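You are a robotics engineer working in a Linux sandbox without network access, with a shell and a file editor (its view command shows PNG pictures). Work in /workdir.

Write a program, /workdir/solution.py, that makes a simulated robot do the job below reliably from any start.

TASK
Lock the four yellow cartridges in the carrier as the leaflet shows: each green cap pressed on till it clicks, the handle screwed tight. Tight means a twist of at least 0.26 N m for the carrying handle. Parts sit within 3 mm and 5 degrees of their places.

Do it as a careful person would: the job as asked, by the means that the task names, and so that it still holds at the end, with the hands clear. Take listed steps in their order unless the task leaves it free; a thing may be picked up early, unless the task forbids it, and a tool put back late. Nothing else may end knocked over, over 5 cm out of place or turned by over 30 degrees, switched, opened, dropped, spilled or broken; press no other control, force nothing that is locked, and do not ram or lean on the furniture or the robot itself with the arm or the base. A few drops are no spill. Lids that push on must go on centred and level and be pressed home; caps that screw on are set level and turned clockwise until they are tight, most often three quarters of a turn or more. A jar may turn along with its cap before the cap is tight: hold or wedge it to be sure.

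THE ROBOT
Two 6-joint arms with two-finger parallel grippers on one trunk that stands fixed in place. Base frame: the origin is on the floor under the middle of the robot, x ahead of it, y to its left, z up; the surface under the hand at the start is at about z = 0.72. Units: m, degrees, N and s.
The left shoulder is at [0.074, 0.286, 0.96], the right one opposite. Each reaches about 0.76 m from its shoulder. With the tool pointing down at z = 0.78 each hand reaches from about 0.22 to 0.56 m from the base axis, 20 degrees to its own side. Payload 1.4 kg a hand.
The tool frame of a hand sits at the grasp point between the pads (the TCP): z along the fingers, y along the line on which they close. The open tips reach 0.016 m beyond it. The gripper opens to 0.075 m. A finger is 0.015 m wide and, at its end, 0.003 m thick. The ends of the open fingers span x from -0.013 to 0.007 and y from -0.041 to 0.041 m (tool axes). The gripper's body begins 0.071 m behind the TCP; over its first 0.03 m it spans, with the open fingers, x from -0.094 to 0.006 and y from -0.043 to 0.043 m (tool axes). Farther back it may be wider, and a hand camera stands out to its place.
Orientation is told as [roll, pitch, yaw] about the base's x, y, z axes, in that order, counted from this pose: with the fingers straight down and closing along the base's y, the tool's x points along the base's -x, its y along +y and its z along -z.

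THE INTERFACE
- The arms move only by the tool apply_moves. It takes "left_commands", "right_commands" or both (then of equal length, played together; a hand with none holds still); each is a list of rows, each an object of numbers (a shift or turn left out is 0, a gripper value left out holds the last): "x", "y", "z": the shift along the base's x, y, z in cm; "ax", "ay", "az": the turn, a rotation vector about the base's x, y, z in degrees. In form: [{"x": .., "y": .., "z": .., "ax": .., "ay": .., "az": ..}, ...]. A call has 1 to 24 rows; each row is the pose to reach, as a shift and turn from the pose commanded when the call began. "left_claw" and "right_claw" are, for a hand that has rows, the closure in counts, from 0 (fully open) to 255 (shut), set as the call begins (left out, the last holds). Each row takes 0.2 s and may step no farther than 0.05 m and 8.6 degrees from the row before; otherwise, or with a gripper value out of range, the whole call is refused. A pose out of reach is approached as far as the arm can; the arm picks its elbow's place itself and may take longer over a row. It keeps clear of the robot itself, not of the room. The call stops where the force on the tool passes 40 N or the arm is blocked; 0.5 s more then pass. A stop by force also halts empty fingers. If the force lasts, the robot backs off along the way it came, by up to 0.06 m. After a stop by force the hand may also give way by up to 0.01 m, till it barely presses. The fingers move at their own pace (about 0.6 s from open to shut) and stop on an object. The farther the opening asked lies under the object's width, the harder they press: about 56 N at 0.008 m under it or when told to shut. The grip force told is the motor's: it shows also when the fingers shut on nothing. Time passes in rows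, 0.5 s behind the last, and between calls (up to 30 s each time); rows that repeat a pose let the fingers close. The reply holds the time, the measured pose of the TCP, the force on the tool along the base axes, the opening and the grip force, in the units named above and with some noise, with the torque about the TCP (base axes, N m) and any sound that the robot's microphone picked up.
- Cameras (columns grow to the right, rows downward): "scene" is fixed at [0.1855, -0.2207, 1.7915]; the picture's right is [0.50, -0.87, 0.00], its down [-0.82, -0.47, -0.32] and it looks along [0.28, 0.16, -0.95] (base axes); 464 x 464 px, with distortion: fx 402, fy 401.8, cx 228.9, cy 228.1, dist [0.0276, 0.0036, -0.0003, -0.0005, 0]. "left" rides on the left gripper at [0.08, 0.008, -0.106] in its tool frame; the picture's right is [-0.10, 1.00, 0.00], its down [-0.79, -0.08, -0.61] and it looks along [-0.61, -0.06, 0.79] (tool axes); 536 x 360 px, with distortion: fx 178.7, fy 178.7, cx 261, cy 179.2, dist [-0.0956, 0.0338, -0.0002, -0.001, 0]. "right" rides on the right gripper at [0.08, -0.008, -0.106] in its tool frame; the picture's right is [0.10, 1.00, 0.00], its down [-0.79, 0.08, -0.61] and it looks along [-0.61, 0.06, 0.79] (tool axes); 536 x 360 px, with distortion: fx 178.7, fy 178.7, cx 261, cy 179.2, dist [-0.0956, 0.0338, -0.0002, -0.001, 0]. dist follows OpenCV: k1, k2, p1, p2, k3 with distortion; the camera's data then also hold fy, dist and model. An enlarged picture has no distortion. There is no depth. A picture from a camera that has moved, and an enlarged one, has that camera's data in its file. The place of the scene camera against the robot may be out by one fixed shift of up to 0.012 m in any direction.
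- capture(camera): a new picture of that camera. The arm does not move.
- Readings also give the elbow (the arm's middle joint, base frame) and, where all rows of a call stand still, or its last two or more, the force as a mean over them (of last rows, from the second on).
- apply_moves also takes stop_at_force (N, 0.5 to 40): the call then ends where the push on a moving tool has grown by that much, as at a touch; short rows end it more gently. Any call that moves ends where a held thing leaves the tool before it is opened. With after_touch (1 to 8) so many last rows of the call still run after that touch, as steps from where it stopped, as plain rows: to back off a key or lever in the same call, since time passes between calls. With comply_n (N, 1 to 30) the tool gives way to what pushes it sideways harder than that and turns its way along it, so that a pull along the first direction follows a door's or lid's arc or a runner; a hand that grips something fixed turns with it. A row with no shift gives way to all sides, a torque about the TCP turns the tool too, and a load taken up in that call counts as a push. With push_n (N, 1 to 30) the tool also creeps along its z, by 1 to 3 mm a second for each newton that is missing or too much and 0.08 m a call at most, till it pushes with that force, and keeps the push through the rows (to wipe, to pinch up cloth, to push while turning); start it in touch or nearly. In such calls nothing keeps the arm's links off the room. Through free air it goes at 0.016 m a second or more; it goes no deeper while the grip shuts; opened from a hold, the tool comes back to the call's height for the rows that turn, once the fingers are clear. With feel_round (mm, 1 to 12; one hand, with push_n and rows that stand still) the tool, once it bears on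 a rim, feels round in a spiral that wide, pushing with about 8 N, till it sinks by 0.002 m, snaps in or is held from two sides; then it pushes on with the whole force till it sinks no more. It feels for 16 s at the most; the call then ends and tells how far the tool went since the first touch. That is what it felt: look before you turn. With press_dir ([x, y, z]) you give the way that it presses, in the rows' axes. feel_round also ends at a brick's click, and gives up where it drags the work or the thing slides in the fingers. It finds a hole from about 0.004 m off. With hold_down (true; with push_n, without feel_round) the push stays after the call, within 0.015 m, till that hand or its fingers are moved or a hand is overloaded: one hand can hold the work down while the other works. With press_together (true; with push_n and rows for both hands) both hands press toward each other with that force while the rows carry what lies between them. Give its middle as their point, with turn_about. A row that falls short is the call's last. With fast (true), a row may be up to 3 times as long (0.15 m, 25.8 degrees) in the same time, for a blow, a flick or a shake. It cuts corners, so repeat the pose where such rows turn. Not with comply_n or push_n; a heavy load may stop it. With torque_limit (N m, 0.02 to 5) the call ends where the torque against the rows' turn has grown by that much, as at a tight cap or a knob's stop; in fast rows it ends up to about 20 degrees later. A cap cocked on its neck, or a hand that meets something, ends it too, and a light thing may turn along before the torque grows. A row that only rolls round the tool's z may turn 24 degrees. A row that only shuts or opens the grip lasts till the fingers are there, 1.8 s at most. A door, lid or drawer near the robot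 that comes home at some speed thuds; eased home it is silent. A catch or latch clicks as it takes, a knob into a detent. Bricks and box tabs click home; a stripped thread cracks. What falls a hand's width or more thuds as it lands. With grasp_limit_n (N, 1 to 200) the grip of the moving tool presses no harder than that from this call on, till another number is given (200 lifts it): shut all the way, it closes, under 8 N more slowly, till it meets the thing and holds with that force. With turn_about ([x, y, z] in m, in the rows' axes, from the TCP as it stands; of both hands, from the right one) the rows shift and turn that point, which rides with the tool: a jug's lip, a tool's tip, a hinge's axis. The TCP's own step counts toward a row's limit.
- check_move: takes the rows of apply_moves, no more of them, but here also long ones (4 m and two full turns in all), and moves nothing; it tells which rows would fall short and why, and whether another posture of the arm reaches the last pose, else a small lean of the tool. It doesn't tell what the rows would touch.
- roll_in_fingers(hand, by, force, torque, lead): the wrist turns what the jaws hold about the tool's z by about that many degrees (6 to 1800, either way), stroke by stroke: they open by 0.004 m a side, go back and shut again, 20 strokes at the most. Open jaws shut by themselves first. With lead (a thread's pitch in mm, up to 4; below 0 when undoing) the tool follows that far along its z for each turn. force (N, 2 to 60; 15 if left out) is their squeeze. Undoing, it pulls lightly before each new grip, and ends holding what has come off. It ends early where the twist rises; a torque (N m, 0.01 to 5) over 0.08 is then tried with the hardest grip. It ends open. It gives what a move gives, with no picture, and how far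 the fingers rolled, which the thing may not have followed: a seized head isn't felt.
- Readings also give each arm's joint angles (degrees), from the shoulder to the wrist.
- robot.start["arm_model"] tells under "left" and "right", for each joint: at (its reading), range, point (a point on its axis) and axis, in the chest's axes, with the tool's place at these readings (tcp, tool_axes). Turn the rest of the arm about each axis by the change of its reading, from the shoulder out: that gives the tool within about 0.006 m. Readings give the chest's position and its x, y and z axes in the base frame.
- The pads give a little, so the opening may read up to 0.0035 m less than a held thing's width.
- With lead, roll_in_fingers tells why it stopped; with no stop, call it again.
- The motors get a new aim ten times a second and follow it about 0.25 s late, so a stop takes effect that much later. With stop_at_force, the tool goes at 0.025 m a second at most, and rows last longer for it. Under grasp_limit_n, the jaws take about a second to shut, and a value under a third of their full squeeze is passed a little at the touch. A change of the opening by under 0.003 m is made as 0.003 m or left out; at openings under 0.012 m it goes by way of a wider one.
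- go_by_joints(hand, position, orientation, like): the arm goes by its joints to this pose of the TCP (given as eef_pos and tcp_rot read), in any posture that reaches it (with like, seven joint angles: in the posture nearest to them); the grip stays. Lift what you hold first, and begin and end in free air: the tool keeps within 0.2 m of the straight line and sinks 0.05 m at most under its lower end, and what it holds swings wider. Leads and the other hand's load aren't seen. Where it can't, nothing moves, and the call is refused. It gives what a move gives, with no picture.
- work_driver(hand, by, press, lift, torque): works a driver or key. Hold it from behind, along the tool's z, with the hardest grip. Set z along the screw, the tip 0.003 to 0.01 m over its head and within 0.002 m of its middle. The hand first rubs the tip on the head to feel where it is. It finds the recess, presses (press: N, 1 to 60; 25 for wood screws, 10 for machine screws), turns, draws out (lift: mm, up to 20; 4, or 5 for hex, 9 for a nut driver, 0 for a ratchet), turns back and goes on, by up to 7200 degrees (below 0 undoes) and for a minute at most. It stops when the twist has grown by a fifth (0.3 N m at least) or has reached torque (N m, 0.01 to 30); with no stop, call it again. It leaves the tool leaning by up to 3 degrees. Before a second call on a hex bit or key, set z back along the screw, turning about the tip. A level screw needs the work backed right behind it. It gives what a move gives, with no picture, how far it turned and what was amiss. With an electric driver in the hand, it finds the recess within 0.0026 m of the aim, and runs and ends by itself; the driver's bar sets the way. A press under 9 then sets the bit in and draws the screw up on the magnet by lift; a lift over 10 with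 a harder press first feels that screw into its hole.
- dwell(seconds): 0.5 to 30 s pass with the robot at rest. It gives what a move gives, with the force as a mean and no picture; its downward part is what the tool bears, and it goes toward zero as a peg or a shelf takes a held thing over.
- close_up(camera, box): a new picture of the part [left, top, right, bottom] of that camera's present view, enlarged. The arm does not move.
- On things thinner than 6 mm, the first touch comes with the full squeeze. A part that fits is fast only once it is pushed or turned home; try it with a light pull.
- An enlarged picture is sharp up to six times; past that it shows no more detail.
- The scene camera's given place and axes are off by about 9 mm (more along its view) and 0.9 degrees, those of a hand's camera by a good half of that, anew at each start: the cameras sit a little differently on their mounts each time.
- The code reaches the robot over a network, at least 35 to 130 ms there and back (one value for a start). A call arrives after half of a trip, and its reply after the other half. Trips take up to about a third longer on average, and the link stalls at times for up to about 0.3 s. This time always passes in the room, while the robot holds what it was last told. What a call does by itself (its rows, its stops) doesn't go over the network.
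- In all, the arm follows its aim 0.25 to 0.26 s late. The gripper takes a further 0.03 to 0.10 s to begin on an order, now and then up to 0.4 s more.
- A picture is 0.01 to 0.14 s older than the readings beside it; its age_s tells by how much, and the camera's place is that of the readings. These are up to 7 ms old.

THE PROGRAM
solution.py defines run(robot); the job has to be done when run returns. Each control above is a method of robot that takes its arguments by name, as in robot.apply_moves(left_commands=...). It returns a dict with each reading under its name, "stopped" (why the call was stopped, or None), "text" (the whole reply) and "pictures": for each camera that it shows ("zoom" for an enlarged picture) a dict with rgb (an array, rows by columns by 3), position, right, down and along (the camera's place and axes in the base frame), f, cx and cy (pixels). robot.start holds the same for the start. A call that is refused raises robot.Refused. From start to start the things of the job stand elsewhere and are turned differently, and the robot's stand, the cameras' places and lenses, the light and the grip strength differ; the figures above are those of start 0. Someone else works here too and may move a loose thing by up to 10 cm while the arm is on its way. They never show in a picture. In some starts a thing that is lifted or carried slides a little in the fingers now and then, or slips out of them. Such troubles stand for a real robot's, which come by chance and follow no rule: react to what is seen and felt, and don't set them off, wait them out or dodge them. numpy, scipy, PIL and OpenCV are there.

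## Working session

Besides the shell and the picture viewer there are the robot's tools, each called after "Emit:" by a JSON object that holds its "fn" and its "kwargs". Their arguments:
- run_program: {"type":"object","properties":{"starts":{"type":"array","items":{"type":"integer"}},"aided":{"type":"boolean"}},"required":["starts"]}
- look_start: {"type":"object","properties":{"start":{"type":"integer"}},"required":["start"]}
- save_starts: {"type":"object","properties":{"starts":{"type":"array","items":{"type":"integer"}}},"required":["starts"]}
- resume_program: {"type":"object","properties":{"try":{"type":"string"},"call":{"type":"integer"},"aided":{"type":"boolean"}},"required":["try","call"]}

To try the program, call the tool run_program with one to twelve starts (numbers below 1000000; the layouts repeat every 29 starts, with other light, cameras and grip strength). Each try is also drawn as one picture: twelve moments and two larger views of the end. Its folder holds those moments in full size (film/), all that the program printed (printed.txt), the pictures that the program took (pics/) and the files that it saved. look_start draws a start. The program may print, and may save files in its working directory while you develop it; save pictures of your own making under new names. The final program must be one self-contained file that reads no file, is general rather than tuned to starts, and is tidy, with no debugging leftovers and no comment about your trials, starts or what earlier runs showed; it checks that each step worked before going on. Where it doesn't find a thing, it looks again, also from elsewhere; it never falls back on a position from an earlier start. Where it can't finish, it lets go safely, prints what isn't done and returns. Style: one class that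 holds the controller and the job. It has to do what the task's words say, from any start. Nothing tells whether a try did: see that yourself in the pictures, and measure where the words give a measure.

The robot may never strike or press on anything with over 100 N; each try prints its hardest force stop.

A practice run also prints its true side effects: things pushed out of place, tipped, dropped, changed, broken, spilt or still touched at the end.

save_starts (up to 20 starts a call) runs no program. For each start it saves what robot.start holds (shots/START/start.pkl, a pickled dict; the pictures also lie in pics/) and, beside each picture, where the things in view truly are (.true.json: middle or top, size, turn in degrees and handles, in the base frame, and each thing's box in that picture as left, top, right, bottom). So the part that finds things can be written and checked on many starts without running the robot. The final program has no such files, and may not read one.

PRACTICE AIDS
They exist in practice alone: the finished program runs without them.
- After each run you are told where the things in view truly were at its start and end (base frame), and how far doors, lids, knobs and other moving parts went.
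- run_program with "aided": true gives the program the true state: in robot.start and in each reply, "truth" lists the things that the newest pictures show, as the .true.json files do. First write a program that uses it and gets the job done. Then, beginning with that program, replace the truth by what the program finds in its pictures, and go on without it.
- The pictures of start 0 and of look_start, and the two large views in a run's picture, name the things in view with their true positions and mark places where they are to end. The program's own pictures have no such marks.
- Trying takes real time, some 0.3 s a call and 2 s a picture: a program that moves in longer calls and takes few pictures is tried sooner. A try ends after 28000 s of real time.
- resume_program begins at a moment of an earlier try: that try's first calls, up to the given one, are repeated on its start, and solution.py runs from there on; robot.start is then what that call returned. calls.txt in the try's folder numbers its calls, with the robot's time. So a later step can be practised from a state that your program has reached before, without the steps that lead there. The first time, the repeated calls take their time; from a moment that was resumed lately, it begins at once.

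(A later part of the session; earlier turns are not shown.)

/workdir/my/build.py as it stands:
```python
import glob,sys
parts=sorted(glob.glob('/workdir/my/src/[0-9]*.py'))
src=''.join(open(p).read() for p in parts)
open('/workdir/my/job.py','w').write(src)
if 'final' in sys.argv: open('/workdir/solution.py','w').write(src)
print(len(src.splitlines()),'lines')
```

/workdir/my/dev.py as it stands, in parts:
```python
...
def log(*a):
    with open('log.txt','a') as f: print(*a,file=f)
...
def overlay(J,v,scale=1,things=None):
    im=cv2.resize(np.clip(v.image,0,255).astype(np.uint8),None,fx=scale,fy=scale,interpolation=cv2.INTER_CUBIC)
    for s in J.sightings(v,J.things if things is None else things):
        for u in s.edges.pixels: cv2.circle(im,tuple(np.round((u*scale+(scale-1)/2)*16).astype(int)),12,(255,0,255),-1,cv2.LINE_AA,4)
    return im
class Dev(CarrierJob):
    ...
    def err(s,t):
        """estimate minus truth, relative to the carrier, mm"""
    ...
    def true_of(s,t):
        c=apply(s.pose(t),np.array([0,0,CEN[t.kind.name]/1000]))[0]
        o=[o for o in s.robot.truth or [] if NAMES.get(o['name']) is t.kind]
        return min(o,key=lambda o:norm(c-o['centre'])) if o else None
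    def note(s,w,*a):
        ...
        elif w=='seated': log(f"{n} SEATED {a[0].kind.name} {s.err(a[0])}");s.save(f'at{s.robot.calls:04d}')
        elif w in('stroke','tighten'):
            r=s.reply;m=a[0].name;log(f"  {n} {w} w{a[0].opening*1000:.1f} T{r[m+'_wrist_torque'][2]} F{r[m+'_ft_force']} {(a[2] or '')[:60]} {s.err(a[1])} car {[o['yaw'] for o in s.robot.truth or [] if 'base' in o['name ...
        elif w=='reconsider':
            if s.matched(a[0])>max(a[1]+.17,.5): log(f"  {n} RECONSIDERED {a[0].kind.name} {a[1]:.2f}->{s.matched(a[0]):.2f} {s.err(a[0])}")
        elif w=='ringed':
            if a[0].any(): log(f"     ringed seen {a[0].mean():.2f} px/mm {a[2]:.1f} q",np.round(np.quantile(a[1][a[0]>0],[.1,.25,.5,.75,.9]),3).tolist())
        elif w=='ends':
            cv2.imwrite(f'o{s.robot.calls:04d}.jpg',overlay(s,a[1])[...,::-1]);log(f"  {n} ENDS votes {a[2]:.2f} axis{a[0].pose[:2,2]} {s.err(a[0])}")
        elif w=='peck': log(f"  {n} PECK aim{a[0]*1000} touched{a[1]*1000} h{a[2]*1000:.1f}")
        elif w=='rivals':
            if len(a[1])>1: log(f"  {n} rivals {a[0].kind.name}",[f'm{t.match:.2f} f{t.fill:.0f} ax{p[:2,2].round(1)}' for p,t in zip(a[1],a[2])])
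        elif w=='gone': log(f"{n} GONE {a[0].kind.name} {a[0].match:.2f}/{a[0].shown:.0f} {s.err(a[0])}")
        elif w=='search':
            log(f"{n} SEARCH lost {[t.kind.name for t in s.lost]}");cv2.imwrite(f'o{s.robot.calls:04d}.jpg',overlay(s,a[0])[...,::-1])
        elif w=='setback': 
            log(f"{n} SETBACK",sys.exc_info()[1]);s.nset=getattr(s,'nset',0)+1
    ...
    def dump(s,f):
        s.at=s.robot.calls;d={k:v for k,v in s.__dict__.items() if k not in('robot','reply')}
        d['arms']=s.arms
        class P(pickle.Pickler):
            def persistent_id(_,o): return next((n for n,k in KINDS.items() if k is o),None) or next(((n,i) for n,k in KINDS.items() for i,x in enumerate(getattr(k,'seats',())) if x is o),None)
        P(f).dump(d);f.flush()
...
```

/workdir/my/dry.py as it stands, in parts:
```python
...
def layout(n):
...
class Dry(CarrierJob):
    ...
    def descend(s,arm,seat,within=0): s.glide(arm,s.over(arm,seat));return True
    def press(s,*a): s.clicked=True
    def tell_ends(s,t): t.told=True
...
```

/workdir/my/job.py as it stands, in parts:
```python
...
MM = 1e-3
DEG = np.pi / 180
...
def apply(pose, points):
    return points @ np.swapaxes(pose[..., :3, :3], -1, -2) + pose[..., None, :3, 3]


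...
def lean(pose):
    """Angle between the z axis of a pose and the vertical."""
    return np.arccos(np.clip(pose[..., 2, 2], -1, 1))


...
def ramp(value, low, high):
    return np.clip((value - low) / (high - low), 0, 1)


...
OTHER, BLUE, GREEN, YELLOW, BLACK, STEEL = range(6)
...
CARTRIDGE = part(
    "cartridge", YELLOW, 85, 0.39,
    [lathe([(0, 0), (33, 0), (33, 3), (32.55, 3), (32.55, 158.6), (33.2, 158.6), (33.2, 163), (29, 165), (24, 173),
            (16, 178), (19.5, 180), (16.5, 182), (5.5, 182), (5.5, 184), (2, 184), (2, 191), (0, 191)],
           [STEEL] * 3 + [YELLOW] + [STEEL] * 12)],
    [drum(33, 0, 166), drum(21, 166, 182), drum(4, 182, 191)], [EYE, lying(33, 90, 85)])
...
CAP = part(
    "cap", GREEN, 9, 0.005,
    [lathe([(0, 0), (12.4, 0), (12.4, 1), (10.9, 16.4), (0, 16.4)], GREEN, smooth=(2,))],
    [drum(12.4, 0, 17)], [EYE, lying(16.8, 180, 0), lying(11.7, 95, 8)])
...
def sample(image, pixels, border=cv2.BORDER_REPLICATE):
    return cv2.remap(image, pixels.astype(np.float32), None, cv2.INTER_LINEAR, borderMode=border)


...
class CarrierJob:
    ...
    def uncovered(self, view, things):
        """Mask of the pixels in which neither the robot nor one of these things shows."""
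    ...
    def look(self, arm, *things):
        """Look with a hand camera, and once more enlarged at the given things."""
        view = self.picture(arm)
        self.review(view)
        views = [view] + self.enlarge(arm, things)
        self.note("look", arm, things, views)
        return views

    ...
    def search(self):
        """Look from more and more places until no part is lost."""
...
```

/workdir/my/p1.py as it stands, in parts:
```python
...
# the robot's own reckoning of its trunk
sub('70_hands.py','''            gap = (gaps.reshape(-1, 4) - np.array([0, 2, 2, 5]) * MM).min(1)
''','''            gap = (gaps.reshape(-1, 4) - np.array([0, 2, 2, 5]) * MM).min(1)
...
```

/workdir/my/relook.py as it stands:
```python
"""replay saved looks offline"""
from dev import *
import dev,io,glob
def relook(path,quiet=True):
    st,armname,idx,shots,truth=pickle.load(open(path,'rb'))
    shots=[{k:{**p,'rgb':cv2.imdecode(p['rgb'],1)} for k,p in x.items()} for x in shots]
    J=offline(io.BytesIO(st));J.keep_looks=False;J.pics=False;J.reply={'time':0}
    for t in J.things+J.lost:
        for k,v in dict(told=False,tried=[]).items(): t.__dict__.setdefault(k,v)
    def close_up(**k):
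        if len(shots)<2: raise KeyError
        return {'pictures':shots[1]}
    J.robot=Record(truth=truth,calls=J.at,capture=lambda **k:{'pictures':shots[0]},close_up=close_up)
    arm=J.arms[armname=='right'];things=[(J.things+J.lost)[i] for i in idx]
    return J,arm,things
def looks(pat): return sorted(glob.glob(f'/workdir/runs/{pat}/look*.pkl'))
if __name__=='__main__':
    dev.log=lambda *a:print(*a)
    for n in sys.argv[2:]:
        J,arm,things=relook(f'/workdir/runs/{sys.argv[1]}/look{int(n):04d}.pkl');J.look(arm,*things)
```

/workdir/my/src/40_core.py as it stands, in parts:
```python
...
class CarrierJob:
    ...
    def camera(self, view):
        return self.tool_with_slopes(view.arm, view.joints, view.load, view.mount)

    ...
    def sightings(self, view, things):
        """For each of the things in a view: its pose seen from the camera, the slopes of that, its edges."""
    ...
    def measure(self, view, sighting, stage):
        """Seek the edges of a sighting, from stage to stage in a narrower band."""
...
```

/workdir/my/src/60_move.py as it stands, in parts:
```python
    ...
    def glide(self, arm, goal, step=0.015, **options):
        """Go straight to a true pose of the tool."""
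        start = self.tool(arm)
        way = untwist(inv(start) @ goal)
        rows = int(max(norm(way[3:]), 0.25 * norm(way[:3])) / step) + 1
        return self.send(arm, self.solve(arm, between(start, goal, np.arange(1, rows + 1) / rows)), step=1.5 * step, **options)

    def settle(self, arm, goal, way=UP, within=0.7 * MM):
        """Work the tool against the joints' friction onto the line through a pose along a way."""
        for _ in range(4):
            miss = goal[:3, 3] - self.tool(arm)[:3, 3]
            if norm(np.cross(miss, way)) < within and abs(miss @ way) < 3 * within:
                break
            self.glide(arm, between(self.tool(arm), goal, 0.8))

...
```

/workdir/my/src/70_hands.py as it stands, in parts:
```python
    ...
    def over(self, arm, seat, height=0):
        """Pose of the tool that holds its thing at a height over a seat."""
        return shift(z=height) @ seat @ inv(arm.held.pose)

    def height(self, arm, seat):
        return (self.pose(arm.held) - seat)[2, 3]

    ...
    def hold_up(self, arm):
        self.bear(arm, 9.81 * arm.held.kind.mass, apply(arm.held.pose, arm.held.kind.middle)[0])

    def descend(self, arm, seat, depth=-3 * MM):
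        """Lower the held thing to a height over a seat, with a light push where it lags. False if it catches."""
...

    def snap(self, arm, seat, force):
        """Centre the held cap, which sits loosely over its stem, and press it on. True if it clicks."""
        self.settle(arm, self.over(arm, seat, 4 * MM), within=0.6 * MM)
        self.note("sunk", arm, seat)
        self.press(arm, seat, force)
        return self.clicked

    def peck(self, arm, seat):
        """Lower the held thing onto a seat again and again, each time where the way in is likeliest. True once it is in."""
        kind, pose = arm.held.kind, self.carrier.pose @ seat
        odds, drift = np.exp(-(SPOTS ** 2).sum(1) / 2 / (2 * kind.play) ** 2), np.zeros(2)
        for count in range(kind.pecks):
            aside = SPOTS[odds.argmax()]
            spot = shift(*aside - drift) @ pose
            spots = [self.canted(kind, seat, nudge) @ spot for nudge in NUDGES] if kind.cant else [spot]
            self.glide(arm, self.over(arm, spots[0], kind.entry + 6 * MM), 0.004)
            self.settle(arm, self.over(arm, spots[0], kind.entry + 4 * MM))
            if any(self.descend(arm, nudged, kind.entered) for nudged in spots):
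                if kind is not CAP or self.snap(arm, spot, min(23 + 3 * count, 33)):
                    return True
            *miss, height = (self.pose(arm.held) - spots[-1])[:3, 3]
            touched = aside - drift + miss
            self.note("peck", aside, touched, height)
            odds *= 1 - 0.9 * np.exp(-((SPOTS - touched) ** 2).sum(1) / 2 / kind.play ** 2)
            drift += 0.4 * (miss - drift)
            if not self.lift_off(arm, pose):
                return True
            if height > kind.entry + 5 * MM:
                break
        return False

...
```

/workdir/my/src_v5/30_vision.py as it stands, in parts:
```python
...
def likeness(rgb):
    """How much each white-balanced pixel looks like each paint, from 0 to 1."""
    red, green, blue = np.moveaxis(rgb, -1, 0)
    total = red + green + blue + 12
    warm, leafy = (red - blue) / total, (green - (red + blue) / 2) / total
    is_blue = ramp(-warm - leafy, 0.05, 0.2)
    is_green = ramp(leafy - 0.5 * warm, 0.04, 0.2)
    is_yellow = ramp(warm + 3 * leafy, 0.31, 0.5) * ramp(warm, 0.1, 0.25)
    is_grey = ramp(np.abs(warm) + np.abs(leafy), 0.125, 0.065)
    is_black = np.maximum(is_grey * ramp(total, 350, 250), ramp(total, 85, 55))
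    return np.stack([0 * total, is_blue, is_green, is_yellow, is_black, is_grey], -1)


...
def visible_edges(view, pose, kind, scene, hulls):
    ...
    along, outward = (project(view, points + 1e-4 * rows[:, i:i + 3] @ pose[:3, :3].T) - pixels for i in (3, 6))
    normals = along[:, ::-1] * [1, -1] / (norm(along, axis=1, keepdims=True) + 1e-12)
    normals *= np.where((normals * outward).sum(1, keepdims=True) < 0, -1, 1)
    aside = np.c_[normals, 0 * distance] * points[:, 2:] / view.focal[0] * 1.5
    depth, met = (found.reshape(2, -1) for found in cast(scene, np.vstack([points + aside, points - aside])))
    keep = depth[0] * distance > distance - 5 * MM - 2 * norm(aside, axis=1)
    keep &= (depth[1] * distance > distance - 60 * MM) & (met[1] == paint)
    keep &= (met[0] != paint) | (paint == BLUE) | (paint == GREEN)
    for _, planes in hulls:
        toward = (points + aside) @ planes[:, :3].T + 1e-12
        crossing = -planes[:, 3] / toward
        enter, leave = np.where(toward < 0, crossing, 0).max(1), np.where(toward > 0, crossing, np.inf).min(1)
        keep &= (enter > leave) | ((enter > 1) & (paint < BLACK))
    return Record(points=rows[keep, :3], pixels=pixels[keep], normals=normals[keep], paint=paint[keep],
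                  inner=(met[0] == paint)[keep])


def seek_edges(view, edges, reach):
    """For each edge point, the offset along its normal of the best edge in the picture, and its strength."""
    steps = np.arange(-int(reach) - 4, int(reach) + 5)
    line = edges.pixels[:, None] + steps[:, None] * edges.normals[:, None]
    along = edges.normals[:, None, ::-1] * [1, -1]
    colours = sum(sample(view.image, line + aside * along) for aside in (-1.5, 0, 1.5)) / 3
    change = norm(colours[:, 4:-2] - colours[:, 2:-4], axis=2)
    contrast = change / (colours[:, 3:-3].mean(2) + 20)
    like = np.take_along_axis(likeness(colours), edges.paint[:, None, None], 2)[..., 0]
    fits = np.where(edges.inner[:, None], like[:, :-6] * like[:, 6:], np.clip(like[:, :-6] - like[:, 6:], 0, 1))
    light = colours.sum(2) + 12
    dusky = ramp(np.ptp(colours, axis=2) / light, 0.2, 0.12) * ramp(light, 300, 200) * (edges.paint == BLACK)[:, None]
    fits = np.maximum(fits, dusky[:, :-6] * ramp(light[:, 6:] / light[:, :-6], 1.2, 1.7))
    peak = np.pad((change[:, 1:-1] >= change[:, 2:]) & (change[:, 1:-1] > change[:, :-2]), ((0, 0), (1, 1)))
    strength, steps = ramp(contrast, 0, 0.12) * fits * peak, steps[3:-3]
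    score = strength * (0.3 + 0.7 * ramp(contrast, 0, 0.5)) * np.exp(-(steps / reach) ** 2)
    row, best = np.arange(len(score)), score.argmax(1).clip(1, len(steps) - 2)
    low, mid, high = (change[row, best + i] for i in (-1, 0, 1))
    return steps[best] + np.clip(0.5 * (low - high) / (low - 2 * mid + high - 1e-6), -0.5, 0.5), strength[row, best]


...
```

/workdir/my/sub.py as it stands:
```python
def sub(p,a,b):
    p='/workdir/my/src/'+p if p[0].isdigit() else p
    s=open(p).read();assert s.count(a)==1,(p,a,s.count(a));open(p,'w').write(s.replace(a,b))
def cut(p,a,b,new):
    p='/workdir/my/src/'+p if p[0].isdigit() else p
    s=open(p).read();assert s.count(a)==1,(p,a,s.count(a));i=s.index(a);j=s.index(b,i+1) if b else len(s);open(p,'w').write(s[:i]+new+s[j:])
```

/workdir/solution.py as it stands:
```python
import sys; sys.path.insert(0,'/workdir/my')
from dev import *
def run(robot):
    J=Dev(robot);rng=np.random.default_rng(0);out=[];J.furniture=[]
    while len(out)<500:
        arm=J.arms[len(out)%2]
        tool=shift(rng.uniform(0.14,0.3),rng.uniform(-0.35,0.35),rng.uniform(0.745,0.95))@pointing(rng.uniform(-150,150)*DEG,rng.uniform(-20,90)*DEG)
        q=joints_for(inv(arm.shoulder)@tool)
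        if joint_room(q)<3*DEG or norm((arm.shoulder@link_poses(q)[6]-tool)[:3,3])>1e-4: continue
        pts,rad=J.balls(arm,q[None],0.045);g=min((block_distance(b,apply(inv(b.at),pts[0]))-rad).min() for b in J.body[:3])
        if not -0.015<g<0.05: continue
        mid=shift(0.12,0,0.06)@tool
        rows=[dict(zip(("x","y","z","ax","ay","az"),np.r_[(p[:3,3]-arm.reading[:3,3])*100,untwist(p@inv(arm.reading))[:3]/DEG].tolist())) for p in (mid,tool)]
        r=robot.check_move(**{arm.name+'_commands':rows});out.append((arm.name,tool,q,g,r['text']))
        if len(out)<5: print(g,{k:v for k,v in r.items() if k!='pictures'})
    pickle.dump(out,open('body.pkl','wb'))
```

View /workdir/my/a.png

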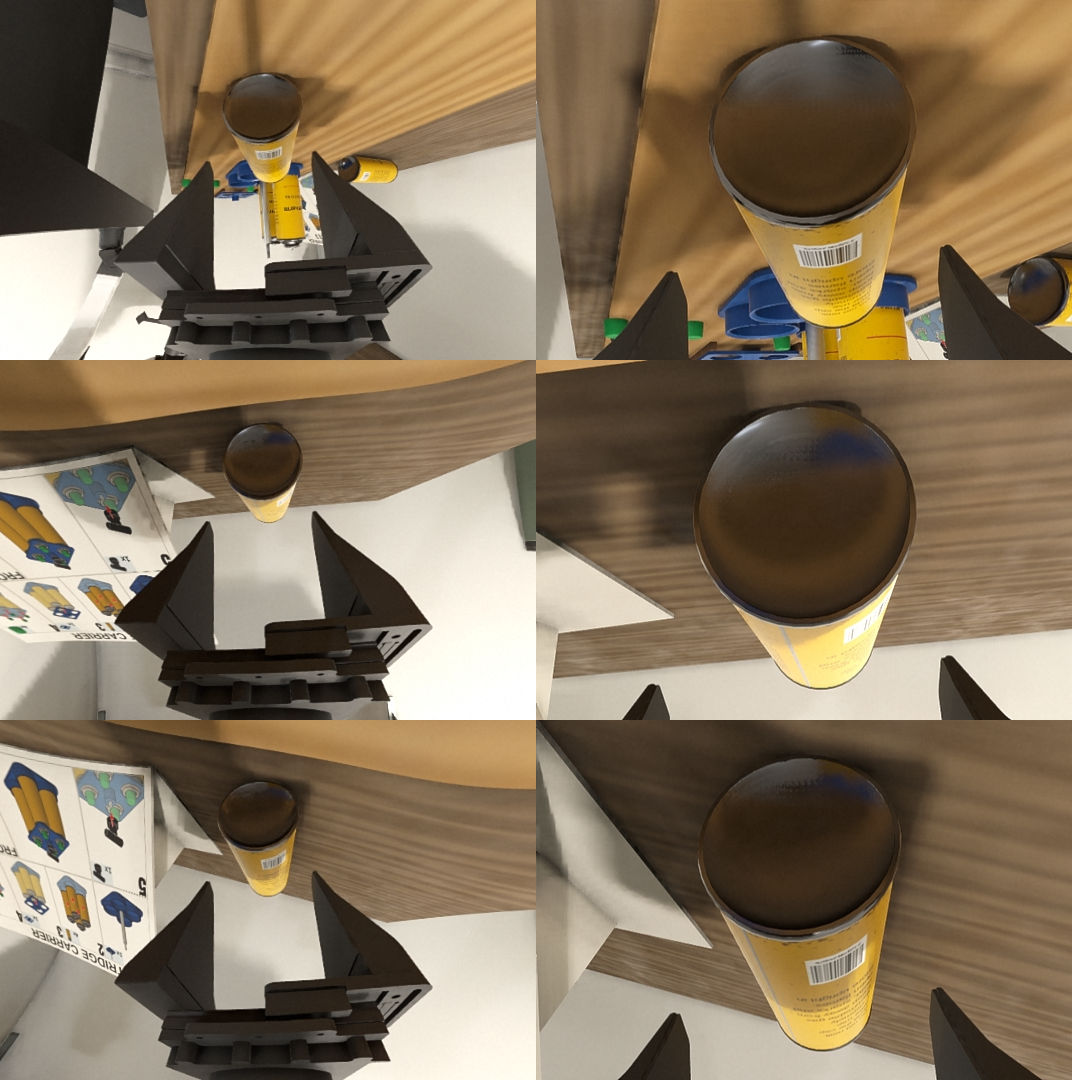

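```bash
cd /workdir/my; cat > t_all_looks.py <<'E'
"""replay all saved looks; print stats of match and error per kind"""
from relook import *
import re,collections
out=[]
dev.log=lambda *a:out.append(' '.join(map(str,a)))
res={}
for pat in sys.argv[2:]:
  for f in looks(pat):
    J,arm,things=relook(f)
    if not things: continue
    out.clear()
    try: J.look(arm,*things)
    except KeyError: continue
    t=things[0];e=re.search(r'err\[(.*?)\]',J.err(t)) if t in J.things else None
    res[f[14:]]=(t.kind.name,t.on is arm,t.match,np.array(e.group(1).split(),float) if e else None)
pickle.dump(res,open(f'/tmp/looks_{sys.argv[1]}.pkl','wb'))
by=collections.defaultdict(list)
for k,(n,h,m,e) in res.items():
    if e is not None: by[n,h].append([m or 0,norm(e[:2]),abs(e[2])])
for k,v in sorted(by.items()):
    v=np.array(v);print(k,len(v),'match q',np.quantile(v[:,0],[0,.1,.5]).round(2).tolist(),'xy',np.quantile(v[:,1],[.5,.9,1]).round(1),'z',np.quantile(v[:,2],[.5,.9,1]).round(1))
E
time python3 t_all_looks.py a '033*'
cat > p2.py <<'E'
from sub import *
sub('30_vision.py','''    is_grey = ramp''','''    is_washed_out = ramp(leafy - 0.15 * warm, 0.01, 0.03) * ramp(warm, 0.07, 0.14) * ramp(total, 480, 560)
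    is_grey = ramp''')
sub('30_vision.py','is_green, is_yellow, is_black','is_green, np.maximum(is_yellow, is_washed_out), is_black')
sub('30_vision.py','''    peak = np.pad(''','''    fits = np.maximum(fits, 0.5 * ramp(contrast, 0.1, 0.3) * (edges.paint == STEEL)[:, None])  # it may mirror any colour
    peak = np.pad(''')
E
python3 p2.py; python3 build.py; python3 relook.py 033_start4 143 204 213; python3 t_all_looks.py b '033*'
```

```text
('cap', False) 26 match q [0.25, 0.46, 0.94] xy [1.1 2.  2.6] z [0.1 0.3 0.5]
('cap', True) 16 match q [0.56, 0.61, 0.9] xy [1.1 1.6 1.6] z [0.4 0.8 1.1]
('cartridge', False) 35 match q [0.05, 0.29, 0.74] xy [1.6 2.8 3.1] z [0.4 1.5 1.8]
('cartridge', True) 22 match q [0.05, 0.5, 0.66] xy [1.6 3.  3.6] z [1.  2.  2.7]
('handle', False) 21 match q [0.64, 0.74, 0.87] xy [0.5 2.9 3.1] z [0.4 0.7 1.1]
('handle', True) 10 match q [0.88, 0.88, 0.95] xy [1.4 2.  2.4] z [1.1 1.5 2. ]
('yoke plate', False) 6 match q [0.79, 0.81, 0.98] xy [1.  3.2 3.3] z [0.7 1.2 1.3]
('yoke plate', True) 4 match q [0.84, 0.87, 0.94] xy [1.3 2.3 2.7] z [0.6 1.2 1.3]
1854 lines
  #141 t0 look cartridge m0.40 p0.54 err[-2.3 -0.1  0.1] true[-91.  204.  -62.5] tilt 90.0/90 yaw 31.0
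  #202 t0 look cartridge m0.22 p0.54 err[0.8 0.3 0.3] true[279.  115.  -77.5] tilt 90.0/90 yaw 92.0
  #211 t0 look cartridge m0.61 p0.47 err[ 0.7 -2.   0.1] true[279.  115.  -77.5] tilt 90.0/90 yaw 92.0
('cap', False) 26 match q [0.25, 0.46, 0.94] xy [1.1 2.  2.6] z [0.1 0.3 0.5]
('cap', True) 16 match q [0.56, 0.61, 0.9] xy [1.1 1.6 1.6] z [0.4 0.8 1.1]
('cartridge', False) 35 match q [0.15, 0.49, 0.81] xy [1.6 3.  4.2] z [0.4 1.5 1.8]
('cartridge', True) 22 match q [0.51, 0.57, 0.75] xy [1.5 3.  3.8] z [1.  1.9 2.7]
('handle', False) 21 match q [0.64, 0.74, 0.87] xy [0.5 2.9 3.1] z [0.4 0.7 1.1]
('handle', True) 10 match q [0.88, 0.88, 0.95] xy [1.3 2.  2.4] z [1.2 1.5 2. ]
('yoke plate', False) 6 match q [0.79, 0.81, 0.98] xy [0.9 3.2 3.3] z [0.7 1.2 1.3]
('yoke plate', True) 4 match q [0.84, 0.87, 0.94] xy [1.3 2.3 2.7] z [0.6 1.2 1.3]
real	0m49.217s
user	1m36.510s
sys	0m0.365s
```

```bash
cd /workdir/my; cat > t_w6.py <<'E'
from relook import *
dev.log=lambda *a:print(*a)
ims=[]
for n in sys.argv[2:]:
    J,arm,things=relook(f'/workdir/runs/{sys.argv[1]}/look{int(n):04d}.pkl');v=J.look(arm,*things)[-1]
    s=J.sightings(v,things)[0];J.measure(v,s,8)
    im=cv2.resize(np.clip(v.image,0,255).astype(np.uint8),None,fx=2,fy=2)
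    for u,nn,o,st,p,i in zip(s.edges.pixels,s.edges.normals,s.offsets,s.strength,s.edges.paint,s.edges.inner):
        ok=st>0.25 and abs(o)<0.55*s.finest
        cv2.circle(im,tuple((u*2).astype(int)),3,(0,255,0) if ok else (255,0,0) if st<=.25 else (0,0,255),-1 if p!=STEEL else 1)
    c=(s.edges.pixels.mean(0)*2).astype(int);x=int(np.clip(c[0]-270,0,im.shape[1]-540));ims.append(im[:,x:x+540])
    y=s.edges.paint==YELLOW
    print(s.finest,np.c_[s.offsets,s.strength,sample(v.image,(s.edges.pixels-4*s.edges.normals)[None])[0],sample(v.image,(s.edges.pixels+4*s.edges.normals)[None])[0]][y][::6])
cv2.imwrite('a.png',np.hstack(ims)[...,::-1])
E
python3 t_w6.py 033_start4 143 204
```

```text
  #141 t0 look cartridge m0.40 p0.54 err[-2.3 -0.1  0.1] true[-91.  204.  -62.5] tilt 90.0/90 yaw 31.0
3.9497950452325625 [[ -2.5   0.  122.3 104.4  75.4  57.7  43.2  25.1]
 [ -1.6   0.6 153.2 125.1  60.2  28.9  23.4  18.3]
 [  2.2   0.3 152.  127.4  66.9 119.7 118.9 116.7]
 [ -2.5   0.  145.5 118.1  68.5 147.9 121.1  65.3]
 [  3.1   0.2 219.1 195.2  88.3 137.8 118.2  64.5]
 [ -3.5   0.  226.1 199.3  32.3 181.  150.5  23.4]
 [ -2.2   0.8 223.4 205.2 107.3 124.4 104.5  65. ]
 [ -3.5   0.  148.3 141.6 122.1  72.9 103.3 167.4]
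 [ -2.5   0.   99.7  76.6  45.2 104.8  80.6  50.2]
 [ -2.5   0.   96.5  70.8  38.6 102.8  77.7  47.2]
 [ -3.2   0.  164.8 133.1  87.3 168.8 137.9  93.7]
 [ -2.6   0.  156.9 126.6  86.1 145.6 116.6  78.4]
 [ -2.5   0.   42.6  54.6  90.9  37.4  70.1 130.3]
 [ -2.5   0.   49.7  60.6  96.2  27.4  51.9 103.8]
 [ -2.5   0.   55.4  66.4 101.4  31.   57.1 111. ]
 [ -2.5   0.   79.2  84.  100.4  41.4  66.2 120.4]
 [ -3.1   0.  123.9 102.8  67.9 173.6 142.1  68.9]
 [  2.2   0.2 171.1 142.   78.  189.8 156.8  78.3]
 [ -2.6   0.  173.1 149.1  96.5 186.2 154.6  84.6]
 [ -3.5   0.  179.8 158.3 110.  191.4 162.4 100.5]
 [ -2.5   0.  185.6 167.5 124.3 189.7 162.1 104. ]
 [ -3.5   0.  188.3 170.5 128.6 193.8 169.  111.3]
 [ -2.7   0.  193.8 175.6 125.2 179.5 167.1 137.9]
 [ -2.5   0.  219.9 201.9 131.7 180.8 169.1 137.2]]
  #202 t0 look cartridge m0.22 p0.54 err[0.8 0.3 0.3] true[279.  115.  -77.5] tilt 90.0/90 yaw 92.0
3.978298237585566 [[  0.7   0.3 232.5 243.5 208.4  92.2  78.4  66.5]
 [ -3.5   0.  200.6 178.  124.4  62.9  54.4  47.2]
 [ -3.5   0.  194.6 173.8 133.4  51.5  48.   51.5]
 [ -3.5   0.  233.7 241.9 191.4 209.1 213.5 221.4]
 [ -0.    0.  235.  245.3 185.6 208.  212.4 220.1]
 [ -0.7   0.6 235.  232.7 161.9 213.5 218.5 228.2]
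 [ -1.2   0.3 234.9 225.5 167.9 207.2 211.6 220.3]
 [ -3.2   0.   87.4  86.3  89.1 124.1 109.8  91.1]
 [ -3.5   0.  196.9 174.9 130.9 121.4 108.2  94. ]
 [ -3.5   0.  204.7 188.3 153.  147.3 134.  120.7]
 [ -3.5   0.  211.8 196.9 164.4 130.8 116.5 100.3]
 [ -3.5   0.  218.2 204.4 171.6 125.6 110.4  92.8]
 [ -3.4   0.  222.2 208.7 175.2 123.2 109.7  94.2]
 [ -3.5   0.  221.6 209.1 177.5 190.2 194.3 201. ]
 [ -3.5   0.  226.5 214.1 180.6 203.  208.6 216. ]
 [ -2.5   0.  205.5 207.2 174.2 136.9 121.9 105.7]
 [ -3.4   0.  233.7 248.1 258.2 139.4 123.1 104.3]
 [ -3.3   0.  218.8 230.7 234.5 131.7 116.3 101. ]
 [ -2.9   0.  234.1 248.8 204.8 131.1 114.1  97.7]
 [ -2.9   0.  232.6 241.8 188.9 138.8 122.4 108.2]
 [ -3.4   0.  234.4 242.9 192.2 147.4 131.8 117.1]
 [ -2.5   0.  233.1 238.3 189.2 158.5 153.7 152. ]
 [ -3.5   0.  233.4 239.8 190.8 205.9 210.3 217.8]]
```

View /workdir/my/a.png

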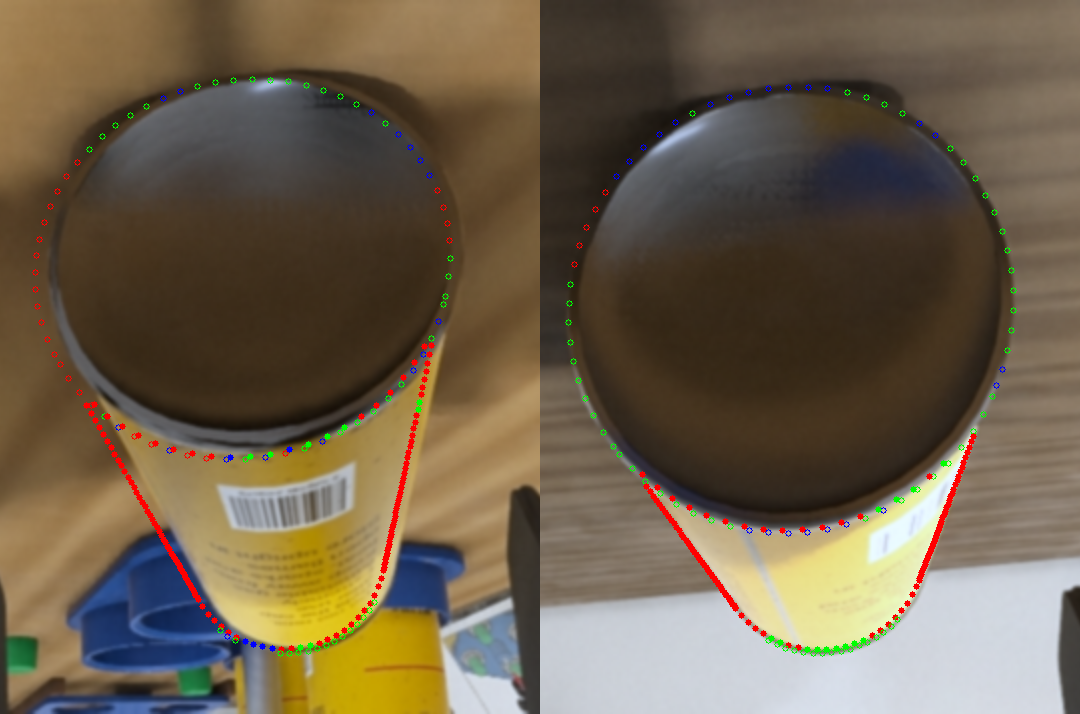

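```bash
cd /workdir/my; cat > p3.py <<'E'
from sub import *
sub('30_vision.py','''    for _, planes in hulls:
        toward''','''    length = np.minimum(1, 1.5 * norm(along, axis=1) * distance / (1e-4 * view.focal[0]))
    keep &= np.diff(np.cumsum(length) // 1, prepend=0) > 0  # thin out edges that run away from the camera
    for _, planes in hulls:
        toward''')
sub('30_vision.py','''    fits = np.maximum(fits, 0.5 * ramp(contrast''','''    glossy = ramp((colours[..., 0] - colours[..., 2]) / light, 0.03, 0.08) * (edges.paint == YELLOW)[:, None]
    fits = np.maximum(fits, 0.6 * glossy[:, :-6] * ramp(light[:, :-6] / light[:, 6:], 1.1, 1.4))
    fits = np.maximum(fits, 0.5 * ramp(contrast''')
E
python3 p3.py; python3 build.py; python3 relook.py 033_start4 143 204 213; python3 t_all_looks.py b '033*' & python3 t_find.py 0 1 3 4 6 10 12 13 14 15 19; wait
```

```text
1858 lines
  #141 t0 look cartridge m0.81 p0.54 err[ 0.3  0.3 -0.2] true[-91.  204.  -62.5] tilt 89.8/90 yaw 31.0
  #202 t0 look cartridge m0.67 p0.54 err[0.3 0.5 0.2] true[279.  115.  -77.5] tilt 89.9/90 yaw 92.0
  #211 t0 look cartridge m0.90 p0.47 err[ 0.8 -2.1  0.1] true[279.  115.  -77.5] tilt 90.0/90 yaw 92.0
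0 car 28.5(t0,h-180) han 2.1(t1,h1) [0.93, 0.8, 0.88, 0.79, 0.8, 0.87] 54s
1 car 27.7(t0,h-180) han 1.0(t-2,h0) [0.95, 0.67, 0.94, 0.84, 0.82, 0.84, 0.48] 50s
3 car 2.3(t0,h1) han 0.7(t-1,h-0) [0.91, 0.0, 0.93, 0.79, 0.71, 0.56, 0.05, 0.44] 47s
('cap', False) 26 match q [0.28, 0.35, 0.94] xy [1.1 2.  2.4] z [0.1 0.3 0.5]
('cap', True) 16 match q [0.46, 0.59, 0.89] xy [1.1 1.6 1.7] z [0.5 0.8 1.2]
('cartridge', False) 35 match q [0.29, 0.68, 0.88] xy [1.6 2.8 4.2] z [0.4 1.5 1.8]
('cartridge', True) 22 match q [0.55, 0.73, 0.84] xy [1.6 3.4 3.8] z [1.  2.3 2.6]
('handle', False) 21 match q [0.71, 0.73, 0.87] xy [0.5 2.9 3.1] z [0.4 0.7 1.1]
('handle', True) 10 match q [0.88, 0.88, 0.95] xy [1.4 2.  2.4] z [1.1 1.5 2. ]
('yoke plate', False) 6 match q [0.79, 0.81, 0.98] xy [0.9 3.2 3.3] z [0.7 1.2 1.3]
('yoke plate', True) 4 match q [0.84, 0.87, 0.94] xy [1.5 2.4 2.7] z [0.6 1.2 1.3]
4 car 25.0(t0,h179) car 26.1(t0,h179) han 1.1(t-1,h-0) [0.5, 0.94, 0.91, 0.68, 0.72] 82s
6 car 3.1(t-0,h-6) han 1.8(t0,h-1) [1.0, 0.84, 0.98, 0.84, 0.91, 0.94, 1.0] 10s
10 han 0.6(t0,h0) [0.93, 0.91, 0.96, 0.88, 0.98, 0.9] 9s
12 han 2.1(t-1,h-1) [0.0, 0.54, 0.96, 0.98, 0.92, 0.94, 0.9] 9s
13 han 1.5(t0,h6) [0.8, 0.85, 0.69, 0.83, 0.65, 0.7, 0.63, 0.8, 0.66] 8s
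14 han 1.5(t1,h-1) [0.9, 0.74, 0.53, 0.92, 1.0, 0.82, 0.9, 0.94, 0.68] 8s
15 han 1.3(t-3,h1) cap 1.4(t-180,h24) [0.16, 0.0, 0.9, 0.86, 0.65, 0.9, 1.0] 8s
19 car 30.3(t-0,h176) han 2.5(t-0,h1) [0.98, 0.6, 0.96, 0.98, 0.9, 1.0, 0.75, 0.0] 9s
```

```bash
cd /workdir/my; cat > p4.py <<'E'
from sub import *
cut('70_hands.py','    def snap(self, arm, seat, force):','    def peck(','''    def confirm(self, arm, seat, count):
        """Make sure that the held thing has found its way in: a cap must click, a cartridge set upright sink on."""
        if arm.held.kind is CAP:
            self.settle(arm, self.over(arm, seat, 4 * MM), within=0.6 * MM)
            self.note("sunk", arm, seat)
            self.press(arm, seat, min(23 + 3 * count, 33))
            return self.clicked
        if arm.held.kind is CARTRIDGE:
            self.hold_up(arm)
            self.glide(arm, self.over(arm, seat, self.height(arm, seat) - 3 * MM), 0.004, touching=True)
            self.note("sink", arm, seat)
            return self.descend(arm, seat, 17 * MM)
        return True

''')
sub('70_hands.py','''            if any(self.descend(arm, nudged, kind.entered) for nudged in spots):
                if kind is not CAP or self.snap(arm, spot, min(23 + 3 * count, 33)):
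                    return True
''','''            if any(self.descend(arm, nudged, kind.entered) for nudged in spots) and self.confirm(arm, spot, count):
                return True
''')
sub('dev.py','''            cv2.imwrite(f'o{s.robot.calls:04d}.jpg',overlay(s,a[1])[...,::-1]);log(f"  {n} ENDS''','''            s.ends_views=None;v=a[1];pickle.dump((inv(s.camera(v)[0])@a[0].pose,v.image.astype(np.float16),v.focal,v.centre,v.distortion,s.uncovered(v,[]).astype(np.uint8),a[0].pose,s.true_of(a[0])),open(f'ends{s.robot.calls:04d}.pkl','wb'))
            cv2.imwrite(f'o{s.robot.calls:04d}.jpg',overlay(s,a[1])[...,::-1]);log(f"  {n} ENDS''')
sub('dev.py','s.ends_views=None;','')
sub('dry.py','''    def press(s,*a)''','''    def confirm(s,*a): s.clicked=True;return True
    def press(s,*a)''')
E
python3 p4.py; python3 build.py; export OMP_NUM_THREADS=1 OPENBLAS_NUM_THREADS=1; (python3 dry.py 0 1 2 3 4 5 6 7 8 9 > /tmp/d1.txt 2>&1 &  python3 dry.py 10 11 12 13 14 15 16 17 18 19 > /tmp/d2.txt 2>&1; wait); cat /tmp/d1.txt /tmp/d2.txt | cut -c1-420
```

```text
1864 lines
0 car:l0.5/50 car:r0.5/50 car:l0.1/30 car:l10.6/130>90 car:l3.3/70 yok:r0.9/25 cap:r1.8/15 cap:r1.9/20 cap:r2.3/30 cap:r3.0/40 han:r3.8/60 r50 ok 23s routes fail [0, 0, 0] 3s
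1 car:l0.3/40 car:r0.6/50 car:l0.1/30 car:l11.1/130>90 car:l5.4/70>0 car:r0.8/40 yok:r0.9/25 cap:r1.7/15 cap:l1.8/15 cap:r2.3/20 cap:l2.6/35 han:r2.6/80 r50 ok 35s routes fail [0, 0, 0] 3s
2 car:r0.1/20 car:r0.5/50 car:l0.1/30 car:l1.7/60 yok:r0.8/20 cap:r1.6/15 cap:r1.7/15 cap:r1.8/15 cap:r1.9/20 han:l9.5/120>103 han:l2.5/80 r40 ok 27s routes fail [0, 0, 0] 4s
3 han:r3.4/110>103 car:l0.1/20 car:l0.3/40 car:r0.1/40 car:l8.8/90>90 car:l3.1/70 yok:r0.9/25 cap:l1.7/15 cap:r1.8/15 cap:r2.6/30 cap:r4.3/25 han:r8.9/80>103 han:r2.9/80 r50 ok 35s routes fail [0, 0, 0] 3s
4 car:r0.5/50 car:l0.5/50 car:l10.7/130>90 car:l2.4/80 car:l14.5/130>90 car:l3.0/70 yok:r1.0/35 cap:l1.8/20 cap:r1.8/20 cap:l2.0/25 cap:r2.3/30 han:r8.5/100>103 han:r2.5/80 l50 ok 34s routes fail [0, 0, 0] 3s
5 cap:l3.1/35>0 car:r0.7/60 car:l0.7/60 car:l0.1/40 car:r0.9/50 yok:r1.2/45 cap:l1.9/20 cap:r2.0/25 cap:r2.6/35 cap:r3.1/45 han:r2.5/80 l60 ok 30s routes fail [0, 0, 0] 4s
6 car:l0.3/40 car:r0.8/60 car:l0.1/30 car:l8.6/130>90 car:r3.6/80 yok:r0.9/25 cap:r1.7/15 cap:r1.8/20 cap:r2.3/30 cap:r3.3/40 han:l3.7/60 r50 ok 27s routes fail [0, 0, 0] 4s
7 car:l0.5/50 car:r0.5/50 car:l0.1/30 car:r1.1/60 yok:r0.9/25 cap:r1.8/15 cap:l1.8/20 cap:r2.0/25 cap:l2.4/30 han:l8.5/70>103 han:r2.6/80 r50 ok 21s routes fail [0, 0, 0] 3s
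8 car:l0.1/20 car:l0.3/40 car:l0.2/30 car:l1.2/10 yok:r0.9/25 cap:l1.6/15 cap:r1.7/15 cap:r2.8/35 cap:r3.3/25 han:r3.8/80 r50 ok 28s routes fail [1, 0, 0] 7s
9 car:r0.3/40 car:l0.4/40 car:l0.1/30 car:l1.7/60 yok:r1.0/30 cap:r1.8/15 cap:l1.9/15 cap:r1.9/20 cap:r2.7/35 han:l9.0/110>103 han:l2.6/80 r50 ok 24s routes fail [0, 0, 0] 3s
10 cap:r1.6/0>0 car:r0.1/20 car:r0.5/50 car:l0.1/30 car:l1.7/60 yok:r0.8/20 cap:r1.6/15 cap:r1.7/15 cap:r1.8/15 cap:r2.2/20 han:r3.5/80 r40 ok 36s routes fail [0, 0, 0] 4s
11 car:r0.5/50 car:l0.5/50 car:l0.1/30 car:r1.1/60 yok:r0.9/25 cap:r1.8/15 cap:r2.1/20 cap:l2.9/35 cap:l2.9/40 han:r3.8/60 r50 ok 18s routes fail [0, 0, 0] 3s
12 car:l0.3/40 car:r0.5/40 car:r0.1/30 car:l0.8/40 yok:r0.9/25 cap:r1.7/15 cap:l1.8/15 cap:r1.9/20 cap:r2.3/30 han:r2.8/80 r50 ok 21s routes fail [0, 0, 0] 3s
13 car:r0.3/40 car:l0.4/40 car:l0.1/30 car:l1.9/60 yok:r1.0/30 cap:r1.8/15 cap:r2.0/20 cap:l2.1/20 cap:r2.3/30 [no handle can be grasped] [no handle can be seen] [no handle can be seen] ['1 x handle not fitted', 'handle not tight'] 40s routes fail [0, 0, 0] 2s
14 cap:r2.3/10>0 car:r0.1/20 car:r0.5/40 han:l7.2/150>103 car:l0.1/30 car:r0.8/40 yok:r0.8/20 cap:r1.6/10 cap:r1.9/10 cap:r2.5/10 cap:r2.7/15 han:l8.9/110>103 han:l2.6/80 r40 ok 46s routes fail [0, 0, 0] 4s
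15 cap:r2.5/35>0 car:r0.7/60 car:l1.0/50 car:l0.1/30 car:l1.6/60 yok:r1.2/45 cap:r2.0/25 cap:l2.1/20 cap:l2.5/35 [no cap can be grasped] [no cap can be seen] [no cap can be seen] ['1 x cap not fitted', '1 x handle not fitted', 'handle not tight'] 93s routes fail [0, 0, 0] 2s
16 car:r0.5/50 car:l0.5/50 car:l0.1/30 car:l1.7/60 yok:r1.0/35 cap:l1.8/20 cap:r1.8/20 cap:l2.0/25 cap:l2.7/35 han:r4.0/60 l50 ok 20s routes fail [0, 0, 0] 3s
17 car:l0.3/40 car:r0.5/40 car:r0.1/30 car:l0.8/40 yok:r0.9/25 cap:r1.7/15 cap:r1.8/20 cap:l2.0/25 cap:r2.6/30 han:r3.5/60 r50 ok 21s routes fail [0, 0, 0] 2s
18 car:l0.5/50 car:r0.5/50 car:l0.1/30 car:l1.7/60 yok:r0.9/25 cap:r1.8/15 cap:l1.8/20 cap:r2.0/25 cap:l2.3/30 han:r2.9/80 r50 ok 19s routes fail [0, 0, 0] 3s
19 car:l0.5/50 car:r1.2/60 car:l0.1/30 car:l14.1/130>90 car:l3.3/70 yok:r0.9/25 cap:r1.8/15 cap:l1.8/20 cap:r2.0/25 cap:l2.3/30 han:l4.5/90 r50 ok 25s routes fail [0, 0, 0] 3s
```

```bash
cd /workdir/my; python3 build.py; cat > t_hard.py <<'E'
from dry import *
for n in (13,14,15):
    print(n)
    for k,p in layout(n): print('  ',k.name,apply(p,k.middle)[0]*1000,round(lean(p)/DEG),p[:3,2].round(2),p[:3,0].round(2))
E
python3 t_hard.py; ls /workdir/shots/13/pics /workdir/shots/15/pics; python3 -c "
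import cv2,numpy as np
a=[cv2.resize(cv2.imread(f'/workdir/shots/{n}/pics/000_scene.png'),None,fx=1.5,fy=1.5) for n in (13,15)]
cv2.imwrite('a.png',np.hstack(a))"
```

```text
1864 lines
13
   cartridge [447.  190.  819.5] 0 [0. 0. 1.] [ 0.5 -0.9  0. ]
   cartridge [345.  293.  819.5] 0 [0. 0. 1.] [-0.3  0.9  0. ]
   cartridge [295.  185.  819.5] 0 [0. 0. 1.] [-0.5  0.9  0. ]
   cartridge [370.  412.  819.5] 0 [0. 0. 1.] [ 0.6 -0.8  0. ]
   yoke plate [ 435. -315.  753.] 0 [0. 0. 1.] [1. 0. 0.]
   handle [567.4 -30.  738.7] 133 [ 0.7 -0.1 -0.7] [0.1 1.  0. ]
   cap [334. -98. 744.] 0 [0. 0. 1.] [0.7 0.7 0. ]
   cap [ 532. -205.  744.] 0 [0. 0. 1.] [ 1.  -0.2  0. ]
   cap [545.  91. 744.] 0 [0. 0. 1.] [0.9 0.4 0. ]
   cap [ 421. -141.  744.] 0 [0. 0. 1.] [0.9 0.5 0. ]
   carrier [405.  20. 755.] 0 [0. 0. 1.] [1. 0. 0.]
14
   cartridge [451.  116.  819.5] 0 [0. 0. 1.] [ 0.8 -0.6  0. ]
   cartridge [393.  235.  819.5] 0 [0. 0. 1.] [1.  0.2 0. ]
   cartridge [321.  106.  819.5] 0 [0. 0. 1.] [0.9 0.4 0. ]
   cartridge [210.  145.  819.5] 0 [0. 0. 1.] [ 0.4 -0.9  0. ]
   yoke plate [ 385. -415.  753.] 0 [0. 0. 1.] [1. 0. 0.]
   handle [512.3  16.9 738.7] 133 [ 0.7 -0.3 -0.7] [0.4 0.9 0. ]
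   cap [ 202. -196.  744.] 0 [0. 0. 1.] [-0.9  0.5  0. ]
   cap [496. -96. 744.] 0 [0. 0. 1.] [0.9 0.4 0. ]
   cap [209.  24. 744.] 0 [0. 0. 1.] [1.  0.1 0. ]
   cap [ 287. -218.  744.] 0 [0. 0. 1.] [0.8 0.6 0. ]
   carrier [355. -80. 755.] 0 [0. 0. 1.] [1. 0. 0.]
15
   cartridge [578.  160.  819.5] 0 [0. 0. 1.] [ 0.9 -0.4  0. ]
   cartridge [617.  277.  819.5] 0 [0. 0. 1.] [ 1.  -0.2  0. ]
   cartridge [380.  174.  819.5] 0 [0. 0. 1.] [0.9 0.3 0. ]
   cartridge [458.  278.  819.5] 0 [0. 0. 1.] [-0.9 -0.5  0. ]
   yoke plate [ 535. -315.  753.] 0 [0. 0. 1.] [1. 0. 0.]
   handle [ 346.5 -176.   747.9] 103 [ 1.  -0.  -0.2] [0. 1. 0.]
   cap [ 410. -200.  744.] 0 [0. 0. 1.] [0.2 1.  0. ]
   cap [620. -68. 744.] 0 [0. 0. 1.] [1.  0.1 0. ]
   cap [492. 149. 744.] 0 [0. 0. 1.] [-0.8 -0.6  0. ]
   cap [697.  68. 729.] 180 [ 0.  0. -1.] [-0.2  1.   0. ]
   carrier [505.  20. 755.] 0 [0. 0. 1.] [1. 0. 0.]
/workdir/shots/13/pics:
000_left.json
000_left.png
000_left.true.json
000_right.json
000_right.png
000_right.true.json
000_scene.json
000_scene.png
000_scene.true.json

/workdir/shots/15/pics:
000_left.json
000_left.png
000_left.true.json
000_right.json
000_right.png
000_right.true.json
000_scene.json
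000_scene.png
000_scene.true.json
```

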